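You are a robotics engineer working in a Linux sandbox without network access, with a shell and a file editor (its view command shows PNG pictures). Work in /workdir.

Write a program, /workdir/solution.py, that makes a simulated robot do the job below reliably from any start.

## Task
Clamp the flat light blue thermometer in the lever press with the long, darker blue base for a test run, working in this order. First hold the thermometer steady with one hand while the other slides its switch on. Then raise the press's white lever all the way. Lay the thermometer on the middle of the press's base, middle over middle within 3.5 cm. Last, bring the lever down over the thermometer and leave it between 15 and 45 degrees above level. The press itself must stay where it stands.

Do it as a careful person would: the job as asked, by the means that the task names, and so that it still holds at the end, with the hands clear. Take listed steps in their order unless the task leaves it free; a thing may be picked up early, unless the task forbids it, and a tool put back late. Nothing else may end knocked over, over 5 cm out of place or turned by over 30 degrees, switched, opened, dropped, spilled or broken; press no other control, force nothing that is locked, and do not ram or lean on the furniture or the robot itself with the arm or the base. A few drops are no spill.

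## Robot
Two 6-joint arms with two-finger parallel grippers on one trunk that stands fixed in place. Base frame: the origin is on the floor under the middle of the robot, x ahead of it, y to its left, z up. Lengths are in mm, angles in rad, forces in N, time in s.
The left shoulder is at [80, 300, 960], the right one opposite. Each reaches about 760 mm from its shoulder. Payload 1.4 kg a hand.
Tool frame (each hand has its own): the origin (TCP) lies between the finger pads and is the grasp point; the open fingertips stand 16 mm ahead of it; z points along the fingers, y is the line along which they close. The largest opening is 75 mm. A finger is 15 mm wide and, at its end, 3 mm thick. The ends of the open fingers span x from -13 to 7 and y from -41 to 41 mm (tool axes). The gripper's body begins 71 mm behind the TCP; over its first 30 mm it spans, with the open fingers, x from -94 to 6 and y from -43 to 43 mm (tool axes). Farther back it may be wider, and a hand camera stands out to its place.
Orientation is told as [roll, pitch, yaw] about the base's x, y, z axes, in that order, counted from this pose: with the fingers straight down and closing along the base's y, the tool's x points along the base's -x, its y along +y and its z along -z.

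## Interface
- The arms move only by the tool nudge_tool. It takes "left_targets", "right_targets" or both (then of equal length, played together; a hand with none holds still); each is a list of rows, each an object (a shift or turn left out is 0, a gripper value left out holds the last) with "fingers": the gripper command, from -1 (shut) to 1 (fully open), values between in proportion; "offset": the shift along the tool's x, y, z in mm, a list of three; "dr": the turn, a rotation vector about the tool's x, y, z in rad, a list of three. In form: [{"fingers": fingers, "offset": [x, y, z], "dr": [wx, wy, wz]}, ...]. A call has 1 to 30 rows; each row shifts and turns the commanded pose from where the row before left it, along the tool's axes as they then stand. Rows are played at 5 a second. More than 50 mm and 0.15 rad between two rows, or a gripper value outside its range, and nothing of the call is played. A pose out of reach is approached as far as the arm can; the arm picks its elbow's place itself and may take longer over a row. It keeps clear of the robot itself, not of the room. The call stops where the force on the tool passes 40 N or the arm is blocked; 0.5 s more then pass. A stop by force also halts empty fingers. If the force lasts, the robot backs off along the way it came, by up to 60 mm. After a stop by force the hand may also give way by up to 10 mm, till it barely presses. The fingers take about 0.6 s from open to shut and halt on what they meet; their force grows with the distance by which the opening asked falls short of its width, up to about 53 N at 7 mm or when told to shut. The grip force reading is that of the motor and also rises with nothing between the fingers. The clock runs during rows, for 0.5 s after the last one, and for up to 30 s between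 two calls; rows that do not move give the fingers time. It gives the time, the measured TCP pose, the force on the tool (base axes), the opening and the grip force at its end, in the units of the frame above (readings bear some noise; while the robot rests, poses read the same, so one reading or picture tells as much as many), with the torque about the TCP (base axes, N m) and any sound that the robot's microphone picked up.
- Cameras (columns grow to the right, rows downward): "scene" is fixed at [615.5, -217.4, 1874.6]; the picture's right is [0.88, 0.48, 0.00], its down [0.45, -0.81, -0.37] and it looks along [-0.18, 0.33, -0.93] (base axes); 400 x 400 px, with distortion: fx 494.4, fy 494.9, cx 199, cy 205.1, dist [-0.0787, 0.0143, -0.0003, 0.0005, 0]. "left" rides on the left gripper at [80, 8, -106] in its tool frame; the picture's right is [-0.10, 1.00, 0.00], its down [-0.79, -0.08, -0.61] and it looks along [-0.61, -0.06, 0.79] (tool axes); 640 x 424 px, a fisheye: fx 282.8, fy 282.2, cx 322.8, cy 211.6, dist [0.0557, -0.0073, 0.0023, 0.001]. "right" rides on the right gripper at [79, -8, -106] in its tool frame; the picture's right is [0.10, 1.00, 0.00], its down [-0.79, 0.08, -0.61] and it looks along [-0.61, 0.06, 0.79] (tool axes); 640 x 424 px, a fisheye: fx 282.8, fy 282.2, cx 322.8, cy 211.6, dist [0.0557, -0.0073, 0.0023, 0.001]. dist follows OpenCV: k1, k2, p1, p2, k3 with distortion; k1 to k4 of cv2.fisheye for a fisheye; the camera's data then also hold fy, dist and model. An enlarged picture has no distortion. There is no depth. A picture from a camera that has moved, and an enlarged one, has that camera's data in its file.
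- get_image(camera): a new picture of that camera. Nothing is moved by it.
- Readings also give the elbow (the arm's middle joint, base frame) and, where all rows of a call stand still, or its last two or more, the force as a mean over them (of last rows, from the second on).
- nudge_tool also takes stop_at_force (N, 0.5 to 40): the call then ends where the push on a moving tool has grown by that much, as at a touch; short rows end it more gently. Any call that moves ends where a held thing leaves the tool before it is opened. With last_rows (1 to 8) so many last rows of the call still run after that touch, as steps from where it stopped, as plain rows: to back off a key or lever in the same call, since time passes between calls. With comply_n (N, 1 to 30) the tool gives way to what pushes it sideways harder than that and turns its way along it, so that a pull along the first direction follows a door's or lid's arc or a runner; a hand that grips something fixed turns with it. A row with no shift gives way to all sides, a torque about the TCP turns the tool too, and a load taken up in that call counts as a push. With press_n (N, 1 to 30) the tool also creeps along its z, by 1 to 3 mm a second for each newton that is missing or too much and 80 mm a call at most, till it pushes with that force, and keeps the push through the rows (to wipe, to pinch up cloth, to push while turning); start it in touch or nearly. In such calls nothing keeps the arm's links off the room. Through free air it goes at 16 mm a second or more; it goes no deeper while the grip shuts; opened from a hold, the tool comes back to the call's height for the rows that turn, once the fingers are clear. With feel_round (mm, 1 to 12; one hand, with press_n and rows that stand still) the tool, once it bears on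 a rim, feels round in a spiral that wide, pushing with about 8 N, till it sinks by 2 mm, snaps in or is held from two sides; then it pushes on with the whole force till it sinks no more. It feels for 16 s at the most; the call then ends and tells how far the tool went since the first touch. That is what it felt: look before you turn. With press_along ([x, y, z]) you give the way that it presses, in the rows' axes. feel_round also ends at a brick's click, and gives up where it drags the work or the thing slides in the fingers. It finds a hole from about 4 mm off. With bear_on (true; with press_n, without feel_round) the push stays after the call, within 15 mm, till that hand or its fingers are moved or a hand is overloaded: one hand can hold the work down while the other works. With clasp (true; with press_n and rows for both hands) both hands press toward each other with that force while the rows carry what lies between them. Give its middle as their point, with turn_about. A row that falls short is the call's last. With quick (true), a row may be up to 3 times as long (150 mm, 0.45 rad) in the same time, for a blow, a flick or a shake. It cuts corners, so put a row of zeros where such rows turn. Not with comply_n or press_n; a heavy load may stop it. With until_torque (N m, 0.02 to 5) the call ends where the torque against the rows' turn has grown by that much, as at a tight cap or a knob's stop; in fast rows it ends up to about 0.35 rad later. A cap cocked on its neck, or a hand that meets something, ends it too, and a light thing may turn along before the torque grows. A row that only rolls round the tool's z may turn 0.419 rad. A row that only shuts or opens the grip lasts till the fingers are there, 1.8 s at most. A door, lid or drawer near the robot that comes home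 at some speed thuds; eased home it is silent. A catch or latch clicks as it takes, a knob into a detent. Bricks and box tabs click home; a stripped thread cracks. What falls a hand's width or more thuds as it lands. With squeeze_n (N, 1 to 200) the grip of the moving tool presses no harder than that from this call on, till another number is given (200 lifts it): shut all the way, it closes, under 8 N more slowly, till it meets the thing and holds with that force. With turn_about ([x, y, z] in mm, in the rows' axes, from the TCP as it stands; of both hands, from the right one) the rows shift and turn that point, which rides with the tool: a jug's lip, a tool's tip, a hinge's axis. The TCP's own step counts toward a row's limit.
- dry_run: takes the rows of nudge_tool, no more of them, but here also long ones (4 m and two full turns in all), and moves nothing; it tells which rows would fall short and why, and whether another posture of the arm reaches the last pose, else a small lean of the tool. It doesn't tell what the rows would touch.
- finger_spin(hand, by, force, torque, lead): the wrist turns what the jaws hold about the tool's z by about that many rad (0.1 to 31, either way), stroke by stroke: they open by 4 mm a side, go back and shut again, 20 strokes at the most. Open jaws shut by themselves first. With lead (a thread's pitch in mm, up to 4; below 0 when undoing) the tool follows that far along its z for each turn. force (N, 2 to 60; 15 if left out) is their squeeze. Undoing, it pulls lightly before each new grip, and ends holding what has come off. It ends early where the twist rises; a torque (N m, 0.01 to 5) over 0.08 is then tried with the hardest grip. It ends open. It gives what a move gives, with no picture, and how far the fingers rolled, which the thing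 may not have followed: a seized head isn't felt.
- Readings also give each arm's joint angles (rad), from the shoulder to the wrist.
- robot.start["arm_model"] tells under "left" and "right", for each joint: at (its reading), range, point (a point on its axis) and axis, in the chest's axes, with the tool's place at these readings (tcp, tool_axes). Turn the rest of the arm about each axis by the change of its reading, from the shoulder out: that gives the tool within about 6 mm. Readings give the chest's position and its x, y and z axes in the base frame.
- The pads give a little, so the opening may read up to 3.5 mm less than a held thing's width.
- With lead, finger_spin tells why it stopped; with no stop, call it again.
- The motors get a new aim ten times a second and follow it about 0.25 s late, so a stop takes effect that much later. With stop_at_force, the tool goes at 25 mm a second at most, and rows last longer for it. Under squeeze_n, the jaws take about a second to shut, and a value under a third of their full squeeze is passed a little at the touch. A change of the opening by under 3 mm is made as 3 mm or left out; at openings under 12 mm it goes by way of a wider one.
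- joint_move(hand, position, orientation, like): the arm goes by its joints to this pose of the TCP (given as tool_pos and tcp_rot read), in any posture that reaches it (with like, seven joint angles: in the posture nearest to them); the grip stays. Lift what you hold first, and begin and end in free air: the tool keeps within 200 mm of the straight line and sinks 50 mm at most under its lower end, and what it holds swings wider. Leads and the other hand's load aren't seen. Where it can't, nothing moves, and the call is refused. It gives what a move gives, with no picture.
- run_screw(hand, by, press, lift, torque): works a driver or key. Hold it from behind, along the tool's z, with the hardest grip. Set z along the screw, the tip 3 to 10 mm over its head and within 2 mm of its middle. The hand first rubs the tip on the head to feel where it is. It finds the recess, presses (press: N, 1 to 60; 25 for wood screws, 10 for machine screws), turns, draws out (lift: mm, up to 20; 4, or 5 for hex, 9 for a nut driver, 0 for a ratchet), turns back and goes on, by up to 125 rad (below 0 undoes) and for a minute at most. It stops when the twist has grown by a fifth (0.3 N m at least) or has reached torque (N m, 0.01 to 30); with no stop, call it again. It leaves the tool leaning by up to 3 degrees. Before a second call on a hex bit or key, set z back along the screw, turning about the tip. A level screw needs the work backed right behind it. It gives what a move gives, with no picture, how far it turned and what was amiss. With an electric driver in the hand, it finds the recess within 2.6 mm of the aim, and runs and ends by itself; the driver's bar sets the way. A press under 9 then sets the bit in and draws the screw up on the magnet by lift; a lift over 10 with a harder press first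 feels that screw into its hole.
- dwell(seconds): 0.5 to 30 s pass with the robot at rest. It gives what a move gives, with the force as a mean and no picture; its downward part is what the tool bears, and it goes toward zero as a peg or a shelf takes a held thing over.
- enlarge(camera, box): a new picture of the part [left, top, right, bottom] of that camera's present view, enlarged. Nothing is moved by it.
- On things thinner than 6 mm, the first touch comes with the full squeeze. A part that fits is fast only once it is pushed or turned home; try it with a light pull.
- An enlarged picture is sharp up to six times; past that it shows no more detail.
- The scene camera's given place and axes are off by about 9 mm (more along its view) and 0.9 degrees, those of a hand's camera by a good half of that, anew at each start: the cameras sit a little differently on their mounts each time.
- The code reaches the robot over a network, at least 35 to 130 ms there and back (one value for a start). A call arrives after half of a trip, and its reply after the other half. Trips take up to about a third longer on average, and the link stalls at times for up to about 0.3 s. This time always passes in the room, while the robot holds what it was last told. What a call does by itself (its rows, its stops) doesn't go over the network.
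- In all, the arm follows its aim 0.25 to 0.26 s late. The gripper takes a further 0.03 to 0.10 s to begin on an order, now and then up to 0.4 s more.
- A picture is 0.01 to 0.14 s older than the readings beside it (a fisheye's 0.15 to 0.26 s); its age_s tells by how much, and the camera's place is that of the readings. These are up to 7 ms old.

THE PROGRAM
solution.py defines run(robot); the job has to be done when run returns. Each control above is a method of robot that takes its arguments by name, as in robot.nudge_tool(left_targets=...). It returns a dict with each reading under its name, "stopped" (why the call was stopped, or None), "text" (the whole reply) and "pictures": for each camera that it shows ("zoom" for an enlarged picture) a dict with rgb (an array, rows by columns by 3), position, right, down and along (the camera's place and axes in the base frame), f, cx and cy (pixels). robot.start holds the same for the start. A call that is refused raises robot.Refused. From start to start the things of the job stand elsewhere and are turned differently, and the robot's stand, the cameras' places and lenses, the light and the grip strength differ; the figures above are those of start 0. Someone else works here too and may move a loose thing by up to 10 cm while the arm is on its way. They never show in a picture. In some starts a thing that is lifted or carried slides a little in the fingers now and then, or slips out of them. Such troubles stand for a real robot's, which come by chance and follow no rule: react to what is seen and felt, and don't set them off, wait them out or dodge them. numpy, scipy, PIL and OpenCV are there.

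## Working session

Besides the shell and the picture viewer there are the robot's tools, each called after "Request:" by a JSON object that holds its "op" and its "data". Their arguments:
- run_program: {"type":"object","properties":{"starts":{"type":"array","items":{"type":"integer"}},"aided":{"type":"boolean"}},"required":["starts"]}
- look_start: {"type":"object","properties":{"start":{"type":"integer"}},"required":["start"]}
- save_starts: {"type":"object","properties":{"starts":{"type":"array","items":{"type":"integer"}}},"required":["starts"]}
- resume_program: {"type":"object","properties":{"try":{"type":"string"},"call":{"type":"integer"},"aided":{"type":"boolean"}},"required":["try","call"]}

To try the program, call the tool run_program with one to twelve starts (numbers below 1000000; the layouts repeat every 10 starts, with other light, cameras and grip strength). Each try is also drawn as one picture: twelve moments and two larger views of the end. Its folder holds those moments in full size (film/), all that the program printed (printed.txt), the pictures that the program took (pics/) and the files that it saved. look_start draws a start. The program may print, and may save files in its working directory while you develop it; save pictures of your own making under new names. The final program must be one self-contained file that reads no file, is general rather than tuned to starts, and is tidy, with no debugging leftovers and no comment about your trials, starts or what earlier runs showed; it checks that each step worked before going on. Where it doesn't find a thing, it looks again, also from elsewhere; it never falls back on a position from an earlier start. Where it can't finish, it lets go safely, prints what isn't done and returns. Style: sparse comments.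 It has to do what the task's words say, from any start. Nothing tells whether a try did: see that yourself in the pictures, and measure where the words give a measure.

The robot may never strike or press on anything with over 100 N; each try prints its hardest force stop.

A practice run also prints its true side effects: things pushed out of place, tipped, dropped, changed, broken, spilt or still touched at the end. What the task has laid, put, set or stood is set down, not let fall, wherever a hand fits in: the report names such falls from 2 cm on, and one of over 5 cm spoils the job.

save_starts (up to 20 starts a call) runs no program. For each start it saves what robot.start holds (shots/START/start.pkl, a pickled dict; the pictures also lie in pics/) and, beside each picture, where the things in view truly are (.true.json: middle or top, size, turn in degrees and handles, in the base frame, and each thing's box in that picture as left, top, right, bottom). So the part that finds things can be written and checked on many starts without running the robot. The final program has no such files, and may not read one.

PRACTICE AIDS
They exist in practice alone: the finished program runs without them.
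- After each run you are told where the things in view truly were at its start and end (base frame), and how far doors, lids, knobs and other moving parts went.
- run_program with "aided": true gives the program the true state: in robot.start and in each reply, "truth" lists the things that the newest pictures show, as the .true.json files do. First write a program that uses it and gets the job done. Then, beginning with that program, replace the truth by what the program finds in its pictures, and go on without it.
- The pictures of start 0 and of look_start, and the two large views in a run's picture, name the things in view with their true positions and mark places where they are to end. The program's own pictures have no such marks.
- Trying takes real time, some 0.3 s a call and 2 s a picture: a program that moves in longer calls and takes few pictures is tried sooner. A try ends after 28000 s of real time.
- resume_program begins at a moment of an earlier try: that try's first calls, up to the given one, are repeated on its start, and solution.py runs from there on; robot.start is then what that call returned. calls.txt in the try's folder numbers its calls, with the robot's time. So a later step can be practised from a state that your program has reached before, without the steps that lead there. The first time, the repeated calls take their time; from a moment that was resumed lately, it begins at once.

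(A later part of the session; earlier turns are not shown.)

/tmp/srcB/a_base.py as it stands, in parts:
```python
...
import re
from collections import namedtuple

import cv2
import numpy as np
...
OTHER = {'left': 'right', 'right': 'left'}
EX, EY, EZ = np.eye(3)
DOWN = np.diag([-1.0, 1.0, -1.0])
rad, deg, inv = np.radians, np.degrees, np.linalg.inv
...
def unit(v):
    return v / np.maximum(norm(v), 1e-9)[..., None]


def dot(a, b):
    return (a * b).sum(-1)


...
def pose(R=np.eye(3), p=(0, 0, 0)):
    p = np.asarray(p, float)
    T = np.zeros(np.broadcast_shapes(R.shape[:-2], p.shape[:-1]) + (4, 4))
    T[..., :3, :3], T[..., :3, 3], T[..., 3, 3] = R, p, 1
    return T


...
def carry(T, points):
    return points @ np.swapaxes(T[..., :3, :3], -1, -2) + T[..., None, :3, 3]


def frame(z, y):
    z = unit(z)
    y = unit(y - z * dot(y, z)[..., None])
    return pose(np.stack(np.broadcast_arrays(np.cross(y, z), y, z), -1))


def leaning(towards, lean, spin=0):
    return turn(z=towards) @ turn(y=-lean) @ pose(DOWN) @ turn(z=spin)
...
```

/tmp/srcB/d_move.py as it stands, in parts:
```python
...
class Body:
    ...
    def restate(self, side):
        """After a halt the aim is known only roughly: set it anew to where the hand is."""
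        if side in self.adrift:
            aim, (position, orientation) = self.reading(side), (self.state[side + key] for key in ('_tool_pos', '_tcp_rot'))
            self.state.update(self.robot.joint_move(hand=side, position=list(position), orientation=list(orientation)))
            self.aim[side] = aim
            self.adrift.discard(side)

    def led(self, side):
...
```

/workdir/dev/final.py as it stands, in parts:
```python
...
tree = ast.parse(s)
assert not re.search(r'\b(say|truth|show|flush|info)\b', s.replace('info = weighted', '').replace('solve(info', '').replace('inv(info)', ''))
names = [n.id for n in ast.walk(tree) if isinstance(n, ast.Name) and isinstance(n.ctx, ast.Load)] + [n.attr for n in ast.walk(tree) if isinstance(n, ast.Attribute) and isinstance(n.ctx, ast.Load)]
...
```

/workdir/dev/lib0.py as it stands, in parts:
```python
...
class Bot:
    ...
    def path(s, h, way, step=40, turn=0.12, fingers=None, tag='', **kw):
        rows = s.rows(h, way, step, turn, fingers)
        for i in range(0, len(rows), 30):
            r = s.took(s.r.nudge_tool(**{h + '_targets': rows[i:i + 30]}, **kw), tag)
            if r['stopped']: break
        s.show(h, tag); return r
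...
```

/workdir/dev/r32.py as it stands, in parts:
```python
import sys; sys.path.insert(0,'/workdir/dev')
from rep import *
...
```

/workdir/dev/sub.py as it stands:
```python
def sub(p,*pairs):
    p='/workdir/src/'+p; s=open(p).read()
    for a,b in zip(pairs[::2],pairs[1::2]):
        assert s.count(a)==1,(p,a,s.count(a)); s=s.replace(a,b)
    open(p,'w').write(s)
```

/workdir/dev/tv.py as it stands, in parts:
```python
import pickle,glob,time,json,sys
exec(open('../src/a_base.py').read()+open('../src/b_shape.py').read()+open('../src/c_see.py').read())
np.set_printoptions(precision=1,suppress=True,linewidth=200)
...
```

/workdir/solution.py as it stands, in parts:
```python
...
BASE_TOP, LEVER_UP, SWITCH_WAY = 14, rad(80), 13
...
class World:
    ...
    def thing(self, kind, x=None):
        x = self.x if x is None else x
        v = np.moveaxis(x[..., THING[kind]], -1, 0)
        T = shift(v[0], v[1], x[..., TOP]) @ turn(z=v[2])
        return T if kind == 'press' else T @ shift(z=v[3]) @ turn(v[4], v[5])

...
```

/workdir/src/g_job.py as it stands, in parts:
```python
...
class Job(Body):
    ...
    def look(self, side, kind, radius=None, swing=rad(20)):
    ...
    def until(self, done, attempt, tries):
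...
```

```bash
cd /workdir && sed -i "s/(say|truth|show|flush|info)/(say|truth|flush|info)/" dev/final.py && python dev/final.py && grep -n "show(" final.py; sed -n '/^class Job/,$p' final.py
```

```text
unused function frame
unused global EX
unused global EY
1582 lines; longest [(128, 746), (128, 922), (128, 1494), (129, 925), (130, 570), (130, 672), (130, 927), (130, 1477)]
class Job(Body):
    SIZE = {'press': 150, 'thermometer': 75}

    def __init__(self, robot):
        super().__init__(robot)
        self.effort = self.last_view = self.home = None
        self.slid, self.goes_here = False, 0

    # Finding things

    def middle(self, kind):
        return place(self.world.thing(kind) @ shift(z=11 if kind == 'thermometer' else 25 + 40 * self.world.joint(kind)))

    def look(self, side, kind, radius=None, swing=rad(20)):
        w, loose = self.world, kind == 'thermometer' or radius is not None
        view = self.view(side, self.middle(kind), self.SIZE[kind])
        needed = 0.52 if kind == 'press' else 0.66 if side == 'scene' else 0.55
        seen = w.see(view, kind, radius or (130 if loose else 15), swing if loose else rad(4), needed)
        if seen and kind == 'thermometer':
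            self.last_view = view
        return seen and (kind == 'thermometer' or not loose or w.see_lever(view))

    def inspect(self, side, kind, radius=None, swing=rad(20)):
        """Look at a thing with a hand's camera, from up to three places."""
        towards, lean, spin = grid(rad(np.arange(0, 360, 20)), rad([30, 45, 60]), rad([-90, -45, 0, 45, 90]))
        T = pose(p=self.middle(kind)) @ leaning(towards, lean, spin) @ shift(z=-130)
        q, ok = self.arms[side].solve(T)
        ok &= (self.room(side, q, 75, other=self.balls(OTHER[side])) > 25) & (q[:, 2] > 0.4)
        cost = norm(q - self.q(side)) - 0.01 * (T @ shift(80, 0, -106))[:, 2, 3]
        seen = False
        for _ in range(3):
            if ok.any() and not seen:
                i = np.where(ok, cost, np.inf).argmin()
                self.travel(side, T[i])
                seen = self.look(side, kind, radius, swing)
                ok &= norm(q - q[i]) > 0.9
        self.park(side)
        return seen

    def places(self, kind):
        """The likeliest places of a thing in a new whole scene picture, then in the first one."""
        w = self.world
        for fresh in (True, False):
            w.x[THING[kind]] = [550, 0, 0, w.x[LEVER]] if kind == 'press' else [550, 0, 0, 0, 0, 0]
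            view = self.view('scene') if fresh else self.first_view
            yield from [guess[THING[kind]] for guess in w.search(view, kind, w.x, 400, rad(np.arange(0, 360, 4)))]

    def locate(self, kind):
        """Find a thing from above or, failing that, with the hands' cameras."""
        w, swing = self.world, np.pi if kind == 'thermometer' else rad(20)
        for side in SIDES:
            self.park(side)
        tried = [w.x[THING[kind]]] if w.x[THING[kind]].any() else []
        if tried and self.look('scene', kind, 30, swing):
            return
        for guess in self.places(kind):
            tried.append(guess)
            w.loosen(kind, guess)
            if self.look('scene', kind, 30, swing):
                return
        for guess in tried[:3]:
            w.loosen(kind, guess)
            for side in SIDES[::1 if guess[1] > 0 else -1]:
                if self.inspect(side, kind, 170, np.pi):
                    return
        w.loosen(kind, tried[0])
        raise Failed(f'the {kind} was not found')

    def survey(self):
        w, pictures = self.world, self.robot.start['pictures']
        for side in SIDES:
            w.see_fingers(View(pictures[side], side, self.arms[side], self.reading(side)), self.gap(side))
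            raised = shift(10, 80 if side == 'left' else -80, 150) @ pose(p=place(self.tool(side))) @ leaning(0, rad(25))
            self.rest[side] = self.arms[side].solve(raised)[0]
        self.send({side: [self.arms[side].solve(shift(z=70) @ self.tool(side))[0], self.rest[side]] for side in SIDES})
        for kind in THING:
            self.locate(kind)
        self.bare = w.bare_counter(self.view('scene'))
        for side in SIDES:
            self.inspect(side, 'press', 35, rad(8))
        for kind in THING:
            self.locate(kind)
        self.home = inv(self.overhead()) @ w.thing('press')
        corners = np.vstack([carry(w.thing('press'), vec(*grid([-100, 100], [-40, 40]), 0)),
                             carry(w.thing('thermometer'), vec(*grid([-55, 55], [-22, 22]), 0))])
        self.front, self.back = corners[:, 0].min(), corners[:, 0].max() + 15

    def park(self, side):
        if norm(self.q(side) - self.rest[side]) > 0.15:
            self.travel(side, self.arms[side].tool(self.rest[side]), self.gap(side))
        if np.abs(self.aim[side] - self.reading(side)).max() > rad(1):
            self.adrift.add(side)
        self.restate(side)

    def let_go(self, side, gap=None, back=0, up=0):
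        """Ease off, open and withdraw."""
        if np.abs(self.led(side) - self.q(side)).max() > rad(2):
            self.send({side: [self.q(side)]}, 0.6)
        self.restate(side)
        if gap:
            self.fingers(side, gap)
        self.line(side, shift(z=up) @ self.tool(side) @ shift(z=-back))

    # The thermometer

    def straddle(self, side, G, gap):
        """Bring the open fingers around the thermometer, looking for it at each stage of the way."""
        w, arm = self.world, self.arms[side]

        def target():
            if np.isinf(reach(self, side, w.thing('thermometer')[None], (G[None], np.zeros(1)), gap, -3)[1]):
                raise Failed('the thermometer no longer lies as planned')
            return w.thing('thermometer') @ G

        def in_place(T, within):
            seen = self.look(side, 'thermometer')
            miss = inv(T) @ w.thing('thermometer') @ G
            return seen, norm(place(miss)) < within and norm(rotvec(miss)) < rad(within)

        far = shift(z=HOVER) @ target() @ shift(z=-45)
        q, ok = arm.solve(far)
        known = ok and self.room(side, q, gap, other=self.balls(OTHER[side])) > 5
        if known:
            self.travel(side, far, gap)
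            known = self.look(side, 'thermometer')
        for _ in range(4):
            T = target()
            self.travel(side, shift(z=HOVER) @ T, gap)
            seen, still = in_place(T, 9)
            if not (seen or known):
                break
            if still:
                T = target()
                self.line(side, shift(z=HOVER / 2) @ T)
                self.line(side, T)
                self.settle(side, T)
                if in_place(T, 5)[1]:
                    return
                self.let_go(side, up=HOVER)
            known = False
        raise Failed('the thermometer was not where the fingers went')

    def grasp(self, side, G):
        self.park(OTHER[side])
        self.straddle(side, G, BODY_GAP)
        self.fingers(side, 0, 30)
        if not 38 < self.gap(side) < 47:
            raise Failed('the grip missed the thermometer')

    def bring(self, side, G, way):
        """Carry the thermometer along a way; tell the grip as it is then seen to be."""
        w = self.world
        carried = self.convey(side, way, THERMOMETER_WEIGHT) and self.gap(side) > 36
        w.put(self.tool(side) @ inv(G), carried)
        if not carried:
            self.fingers(side, 0, 30)
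            if self.gap(side) < 36:
                raise Failed('the thermometer slipped out of the fingers')
            self.line(side, w.thing('thermometer') @ G, 0.15)
            raise Failed('the hand was held up with the thermometer')
        if not self.look(side, 'thermometer', 30):
            return G
        T, tool = w.thing('thermometer'), self.tool(side)
        return pose((turn(z=-heading(T)) @ tool)[:3, :3], place(inv(T) @ tool))

    def move_thermometer(self, side, G, goal):
        w, arm = self.world, self.arms[side]
        goal = inv(w.thing('press')) @ goal
        try:
            self.grasp(side, G)
            way = carry_way(self, side, G, w.thing('thermometer'), w.thing('press') @ goal)
            if way is None:
                raise Failed('no free way for the thermometer')
            if goal[2, 3] > 5:
                points = carry(inv(w.thing('press')) @ arm.tool(way) @ inv(G), FOOTPRINT)
                brink = max((np.abs(points[..., :2]) < [135, 75]).all(-1).any(-1).argmax(), 1)
                G = self.bring(side, G, way[:brink])
                self.look(side, 'press')
                sag = w.top + goal[2, 3] + CARRY_HEIGHT + 11 - carry(w.thing('thermometer'), FOOTPRINT)[:, 2].min()
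                lifted, ok = arm.solve(shift(z=np.clip(sag - 5, 0, 18)) @ arm.tool(way[brink - 1:]))
                way = lifted if ok.all() else way[brink - 1:]
            G = self.bring(side, G, way)
            if goal[2, 3] > 5:
                self.look('scene', 'press', 30)
                self.look(side, 'press')
            T = w.thing('press') @ goal @ G
            if norm((place(T) - place(self.tool(side)))[:2]) > 10:
                self.settle(side, shift(z=CARRY_HEIGHT) @ T, 4)
            self.settle(side, shift(z=9) @ T)
            self.line(side, shift(z=-2) @ T, 0.15)
            w.put(w.thing('press') @ goal, True)
        finally:
            self.let_go(side, BODY_GAP, up=HOVER)
        if not self.look(side, 'thermometer'):
            self.locate('thermometer')

    def slide_switch(self, holder, H, P):
        """One hand holds the far end; the other pinches the switch toward the body's side."""
        w, side = self.world, OTHER[holder]
        try:
            self.grasp(holder, H)
            try:
                self.straddle(side, P, PINCH_GAP)
                self.fingers(side, 0, 3)
                along = pose(p=-0.4 * SWITCH_WAY * w.thing('thermometer')[:3, 1]) @ self.tool(side)
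                for force in (24, 36, 50):
                    self.send({side: [self.arms[side].solve(along)[0]]}, gaps={side: 0}, rest=9, squeeze_n=force)
                    if self.gap(side) < 29.5:
                        break
                self.slid = self.gap(side) < 33
            finally:
                self.let_go(side, PINCH_GAP, up=HOVER)
            self.park(side)
        finally:
            self.let_go(holder, BODY_GAP, up=HOVER)
        self.locate('thermometer')

    def is_on(self):
        if self.slid and self.world.display_contrast(self.last_view) > 0.25:
            self.world.switch = SWITCH_WAY
        return self.world.switch > 0

    def switch_on(self):
        leg, grips = plan_switch(self, 2 * self.goes_here)
        self.goes_here = 0 if leg else self.goes_here + 1
        if leg:
            self.move_thermometer(*leg)
        else:
            self.slide_switch(*grips)

    def is_laid(self, within=26):
        T = inv(self.world.thing('press')) @ self.world.thing('thermometer')
        return norm(place(T @ shift(z=11))[:2]) < within and abs(T[2, 3] - BASE_TOP - 2) < 9 and T[2, 2] > np.cos(rad(14))

    def lay(self):
        self.move_thermometer(*plan_leg(self, *beds(self)))
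        for kind in THING:
            self.locate(kind)

    # The lever

    def approach(self, side, local, gap, free_standing=False):
        """Bring the hand to a pose on the press, looking as it comes nearer."""
        w, arm, seen = self.world, self.arms[side], False
        for back in (65, 30):
            T = w.thing('press') @ local @ shift(z=-back)
            q, ok = arm.solve(T)
            if back == 30 or ok and self.room(side, q, gap, other=self.balls(OTHER[side])) > 0:
                self.travel(side, T, gap)
                seen |= self.look(side, 'press')
        if free_standing and not seen:
            raise Failed('the holding hand did not see the press')
        T = w.thing('press') @ local
        if not (self.line(side, T) and self.settle(side, T)):
            raise Failed(f'the {side} hand did not get to the press')

    def push(self, side, q, force, at):
        return q + (1 + FLEX) * self.arms[side].wind_up(q, force, at)

    def tip(self, side):
        T = self.tool(side)
        return carry(T, fingertip(T)[None])[0]

    def hold_down(self, side, H, weight):
        """Rest the shut fingers on the base and bear on it."""
        self.approach(side, shift(z=3) @ H, 0, True)
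        self.line(side, shift(z=-8) @ self.tool(side), 0.2)
        touch = self.tip(side)
        bears = self.send({side: [self.push(side, self.q(side), -weight * EZ, touch)]}, 0.6)
        if not bears or self.tip(side)[2] < self.world.top + 6 or norm(self.tip(side) - touch) > 14:
            raise Failed('the holding hand found no footing on the base')

    def footing(self, side):
        """Where on the base the holding hand's camera sees its fingers."""
        w = self.world
        known = w.x.copy(), w.P.copy()
        w.P[THING['press'], THING['press']] += np.square([7, 7, 0.04, 0.08])
        self.look(side, 'press')
        seat = carry(inv(w.thing('press')), self.tip(side)[None])[0]
        w.x, w.P = known
        return seat

    def lead_lever(self, plan):
        """Take the gripped lever round in small steps, with the force it needs and the holding hand's answer."""
        w, holder, lifter, sign = self.world, plan.holder, OTHER[plan.holder], plan.style.sign
        press, angle = w.thing('press'), w.joint('press')
        axes, arm, efforts = press[:3, :3], self.arms[lifter], np.arange(0, 29, 0.25)
        G = inv(press @ lever_frame(angle)) @ self.tool(lifter)
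        held, spot, watched = self.q(holder), self.tip(holder), sign > 0 and plan.friction > 0.3
        seat = self.footing(holder) if watched else carry(inv(press), spot[None])[0]
        effort, lead, stuck, extra = max((self.effort or 0) - 6, 2), rad(1.5), 0, 5
        try:
            for _ in range(120):
                ahead = angle + sign * lead
                point, force = lever_load(ahead, plan.style)
                q, now = arm.solve(press @ lever_frame(np.array([ahead, angle])) @ G)[0]
                wound = efforts[:, None] * (self.push(lifter, q, axes @ force, carry(press, point[None])[0]) - q)
                pulls = q + wound + arm.drag(q, wound) * np.clip((q - now) / rad(0.4), -1, 1)
                braces = self.push(holder, held, answer(efforts[:, None] * force, plan.weight, plan.friction) @ axes.T, spot)
                allowed = (strain(arm, now, pulls - now) < 1.05) & (efforts * norm(force) < MOST_FORCE)
                allowed &= apart(coarse(arm, pulls, 20), coarse(self.arms[holder], braces, 0)) > -6
                near_stop = sign > 0 and angle > LEVER_UP - rad(6)
                if near_stop:
                    allowed &= efforts < (self.effort or 15) + extra
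                most = efforts[np.logical_and.accumulate(allowed)].max(initial=0)
                effort = min(effort, most)
                if not self.send({holder: [braces[round(4 * effort)]], lifter: [pulls[round(4 * effort)]]}, 0.2):
                    raise Failed('the arms were stopped at the lever')
                drift = (self.tip(holder) - spot) @ axes
                p = carry(inv(press), place(self.tool(lifter))[None])[0] - drift * [sign * drift[0] > 0, 1, 0] - HINGE
                was, angle = angle, np.arctan2(p[2], -p[0]) - np.arctan2(G[2, 3], -G[0, 3])
                w.x[LEVER] = angle
                astray = carry(inv(lever_frame(angle)), (p + HINGE)[None])[0] - place(G)
                gain = deg(sign * (angle - was))
                # To the arms, a sliding press feels like a turning lever.
                safe = stands(point, 1.3 * effort * force, seat, answer(1.3 * effort * force, plan.weight, plan.friction))
                slip = (seat - self.footing(holder))[0] if watched and angle > rad(35) and gain > 0.5 and not safe else 0
                if norm(drift[:2]) > 8 or abs(drift[2]) > 7 or norm(astray) > 15 or 9 < slip < 21 or self.gap(lifter) < 8:
                    raise Failed('the press or the grip gave way')
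                stuck = stuck + 1 if gain < 0.5 else 0
                if gain > 1.5:
                    self.effort, extra = effort, 1.5
                elif stuck and effort > (self.effort or 12) and not near_stop:
                    self.effort = effort
                if sign * (plan.end - angle) < rad(1.5 if plan.end < LEVER_UP - 0.01 else -1.5):
                    return
                if stuck > (1 if near_stop else 3) and effort >= most:
                    if near_stop:
                        return
                    raise Failed('the lever did not give')
                # Whatever gives way, a soft arm follows it far: so the force grows slowly.
                notch = min(2, 12 / norm(place(arm.tool(q + wound[4]) - arm.tool(q))))
                effort = max(effort + notch * (1 if stuck else np.clip((deg(lead) - gain - 0.5) / 2, -1, 0.75)), 0)
                lead = rad(np.clip(min(gain + 1.2, deg(sign * (plan.end - angle))), 1.5, 2.5 if slip > 3 else 4))
        finally:
            self.send({holder: [self.push(holder, self.q(holder), -0.5 * plan.weight * EZ, spot)], lifter: [self.q(lifter)]}, 0.5)

    def withdraw(self, side, gap, up):
        """Let go of the press and back off as far as there is room."""
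        arm, backs = self.arms[side], np.arange(65, 30, -10)
        q, ok = arm.solve(shift(z=up) @ self.tool(side) @ shift(z=-backs))
        ok &= self.room(side, q, gap or 0, other=self.balls(OTHER[side])) > -5
        self.let_go(side, gap, backs[ok].max(initial=35), up)

    def put_back(self):
        """If the press has slid, drag it back with fingers that bear on its base."""
        w = self.world
        centre, way = carry(self.overhead() @ self.home - w.thing('press'), vec([0, -60], 0, 0)) * [1, 1, 0]
        if not (norm(centre) > 11 and 9 < norm(way) < 60):
            return
        style = Style(-np.sign(dot(way, w.thing('press')[:3, 0])), 0, [-66, -54])
        options = [(min(weight, 20) - tight - 0.1 * abs(H[1, 3]), min(weight, 20), side, H) for side in SIDES
                   for H, _, weight, friction, _, tight in zip(*holds(self, side, [w.joint('press')], style)) if friction > 0.3]
        if not options:
            return
        _, weight, side, H = max(options, key=lambda option: option[0])
        try:
            self.hold_down(side, H, weight)
            T, start, along, gone, pull = self.tool(side), self.tip(side), unit(way), 0, 0.25
            while pull < 0.6 and gone < min(norm(way), 24) - 4:
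                q = self.arms[side].solve(pose(p=(gone + 3) * along) @ T)[0]
                if not self.send({side: [self.push(side, q, weight * (pull * along - EZ), start + gone * along)]}, 0.3):
                    break
                gone, before = dot(self.tip(side) - start, along), gone
                pull += 0.003 if gone > before + 1.5 else 0.03
        finally:
            self.withdraw(side, None, 8)
        self.locate('press')
        self.look('scene', 'thermometer', 30)

    def stroke(self, goal):
        w = self.world
        for side in SIDES:
            self.park(side)
        self.put_back()
        plan = plan_stroke(self, w.joint('press'), goal, 20 if self.effort is None else self.effort + 6)
        lifter = OTHER[plan.holder]
        try:
            self.hold_down(plan.holder, plan.hold, plan.weight)
            try:
                self.approach(lifter, lever_frame(w.joint('press')) @ plan.grip, LEVER_GAP)
                self.fingers(lifter, 0, (18 + 12 * abs(plan.grip[1, 1])) / np.cos(plan.style.slant))
                if not 9 < self.gap(lifter) < 27:
                    raise Failed('the grip missed the lever')
                self.lead_lever(plan)
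            finally:
                self.withdraw(lifter, LEVER_GAP, 0)
                w.P[THING['press'], THING['press']] += np.square([5, 5, 0.05, 0.06])
                self.look(plan.holder, 'press')
                self.park(lifter)
        finally:
            self.withdraw(plan.holder, None, 8)
        self.locate('press')
        self.look('scene', 'thermometer', 30)

    def is_raised(self):
        return self.world.joint('press') > LEVER_UP - rad(2.5)

    def is_lowered(self):
        return rad(21) < self.world.joint('press') < rad(40)

    # The whole

    def until(self, done, attempt, tries):
        trouble, lost = 'it made no headway', False
        for left in range(tries, -1, -1):
            try:
                for kind in THING if lost else ():
                    self.locate(kind)
                lost = False
                if done():
                    self.setbacks = 0
                    return
                if left:
                    attempt()
            except (Failed, self.robot.Refused) as failure:
                trouble, lost = failure, True
                self.setbacks += 1
        raise Failed(trouble)


def run(robot):
    job = Job(robot)
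    steps = [('switching the thermometer on', job.is_on, job.switch_on),
             ('raising the lever', job.is_raised, lambda: job.stroke(LEVER_UP)),
             ('laying the thermometer on the base', job.is_laid, job.lay),
             ('lowering the lever', job.is_lowered, lambda: job.stroke(rad(32)))]
    to_do = steps[:]
    try:
        job.survey()
        for _ in range(2):
            while to_do:
                job.until(*to_do[0][1:], 12)
                to_do.pop(0)
            to_do = steps[1:]
            job.locate('thermometer')
            if job.is_laid(33):
                return
        raise Failed('the thermometer has left the middle of the base')
    except (Failed, robot.Refused) as failure:
        print(f"Not done: {', '.join(name for name, _, _ in to_do)} ({failure}).")
```

```bash
cd /workdir && python - <<'EOF'
import sys; sys.path.insert(0,'/workdir/dev')
from sub import sub
sub('a_base.py', """def frame(z, y):
    z = unit(z)
    y = unit(y - z * dot(y, z)[..., None])
    return pose(np.stack(np.broadcast_arrays(np.cross(y, z), y, z), -1))


""", "", "EX, EY, EZ = np.eye(3)\n", "EZ = np.array([0.0, 0.0, 1.0])\n",
"from collections import namedtuple\n", "from collections import namedtuple\nfrom contextlib import suppress\n")
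sub('d_move.py', """            self.state.update(self.robot.joint_move(hand=side, position=list(position), orientation=list(orientation)))
            self.aim[side] = aim
            self.adrift.discard(side)
""", """            with suppress(self.robot.Refused):
                self.state.update(self.robot.joint_move(hand=side, position=list(position), orientation=list(orientation)))
                self.aim[side] = aim
                self.adrift.discard(side)
""")
sub('g_job.py', """            if goal[2, 3] > 5:
                points = carry(""", """            if onto_base:  # stop short of the base and see how low the thermometer hangs
                points = carry(""",
"""            if goal[2, 3] > 5:
                self.look('scene', 'press', 30)""", """            if onto_base:
                self.look('scene', 'press', 30)""",
"""        goal = inv(w.thing('press')) @ goal
""", """        goal = inv(w.thing('press')) @ goal
        onto_base = goal[2, 3] > BASE_TOP / 2
""",
"""    def until(self, done, attempt, tries):
""", """    def until(self, done, attempt, tries=12):
        \"\"\"Work at a step till it is seen to be done; after a failure, find both things anew.\"\"\"
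""", "job.until(*to_do[0][1:], 12)", "job.until(*to_do[0][1:])")
EOF
python dev/final.py && cp final.py solution.py && python -m py_compile solution.py && rm -rf /tmp/src_036 && cp -r src /tmp/src_036 && grep -n "#" solution.py | cut -c1-170 && grep -n "open(\|import \|print(" solution.py
```

```text
1580 lines; longest [(128, 742), (128, 918), (128, 1491), (129, 921), (130, 565), (130, 667), (130, 923), (130, 1474)]
21:# ---------------------------------------------------------------- geometry
87:# ---------------------------------------------------------------- arms
90:SLACK = rad([0.2, 0.1, 0.2, 0.28, 0.27, 0.3])  # lag by friction with no load
91:HEFT = np.array([0, 29, 21, 7, 7, 7])  # the weight that each joint carries, as if it hung from the hand
92:FLEX = np.array([0.1, 0.095, 0.1, 0.05, 0.05, 0.06])  # unread bend for each unit of lag
165:# ---------------------------------------------------------------- shapes
167:# Balls (x, y, z, radius) in the tool frame; a finger's y counts from its pad.
176:# Balls on the arm: link, share of its length, height over it, radius.
200:# Both things have their origin under their middle. The press's x points to its hinge,
201:# the thermometer's x away from its switch, which slides along -y.
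301:# ---------------------------------------------------------------- seeing
319:        self.clear = np.pad(np.full_like(blue, 1000)[2:-2, 2:-2], 2)  # how far the view is free of the robot
369:# What is estimated: the errors of the arms and cameras, the counter's height and the two things.
377:FOOTPRINT = vec(*grid([-46, -23, 0, 23, 46], [-13, 13]), 11)  # the thermometer as balls of radius 11
485:        # Glare may wash out the thermometer's marks; a lever edge of any contrast is easily matched.
518:                if kind == 'thermometer' and k < len(edges):  # bluer than the counter, less so than the press
571:            # A thing that has stayed in its place tells the errors of this camera and its arm.
616:# ---------------------------------------------------------------- moving
844:# ---------------------------------------------------------------- planning the lever
848:# slant: how far the force on the lever may be turned from its arc toward the vertical; spots: where the base is held
901:    friction = np.where(lean < rad(40), 0.55, 0.1)  # leaning further, the fingers touch with their smooth sides
948:    # A grip across the lever's corners rolls the press.
971:            # The robot also keeps the arms' aims apart, and these lie far beyond the hands.
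997:# ---------------------------------------------------------------- planning the thermometer
1136:# ---------------------------------------------------------------- the job
1146:    # Finding things
1241:    # The thermometer
1312:            if onto_base:  # stop short of the base and see how low the thermometer hangs
1378:    # The lever
1453:                # To the arms, a sliding press feels like a turning lever.
1469:                # Whatever gives way, a soft arm follows it far: so the force grows slowly.
1540:    # The whole
2:import re
3:from collections import namedtuple
4:from contextlib import suppress
6:import cv2
7:import numpy as np
8:from scipy.spatial.transform import Rotation
1580:        print(f"Not done: {', '.join(name for name, _, _ in to_do)} ({failure}).")
```

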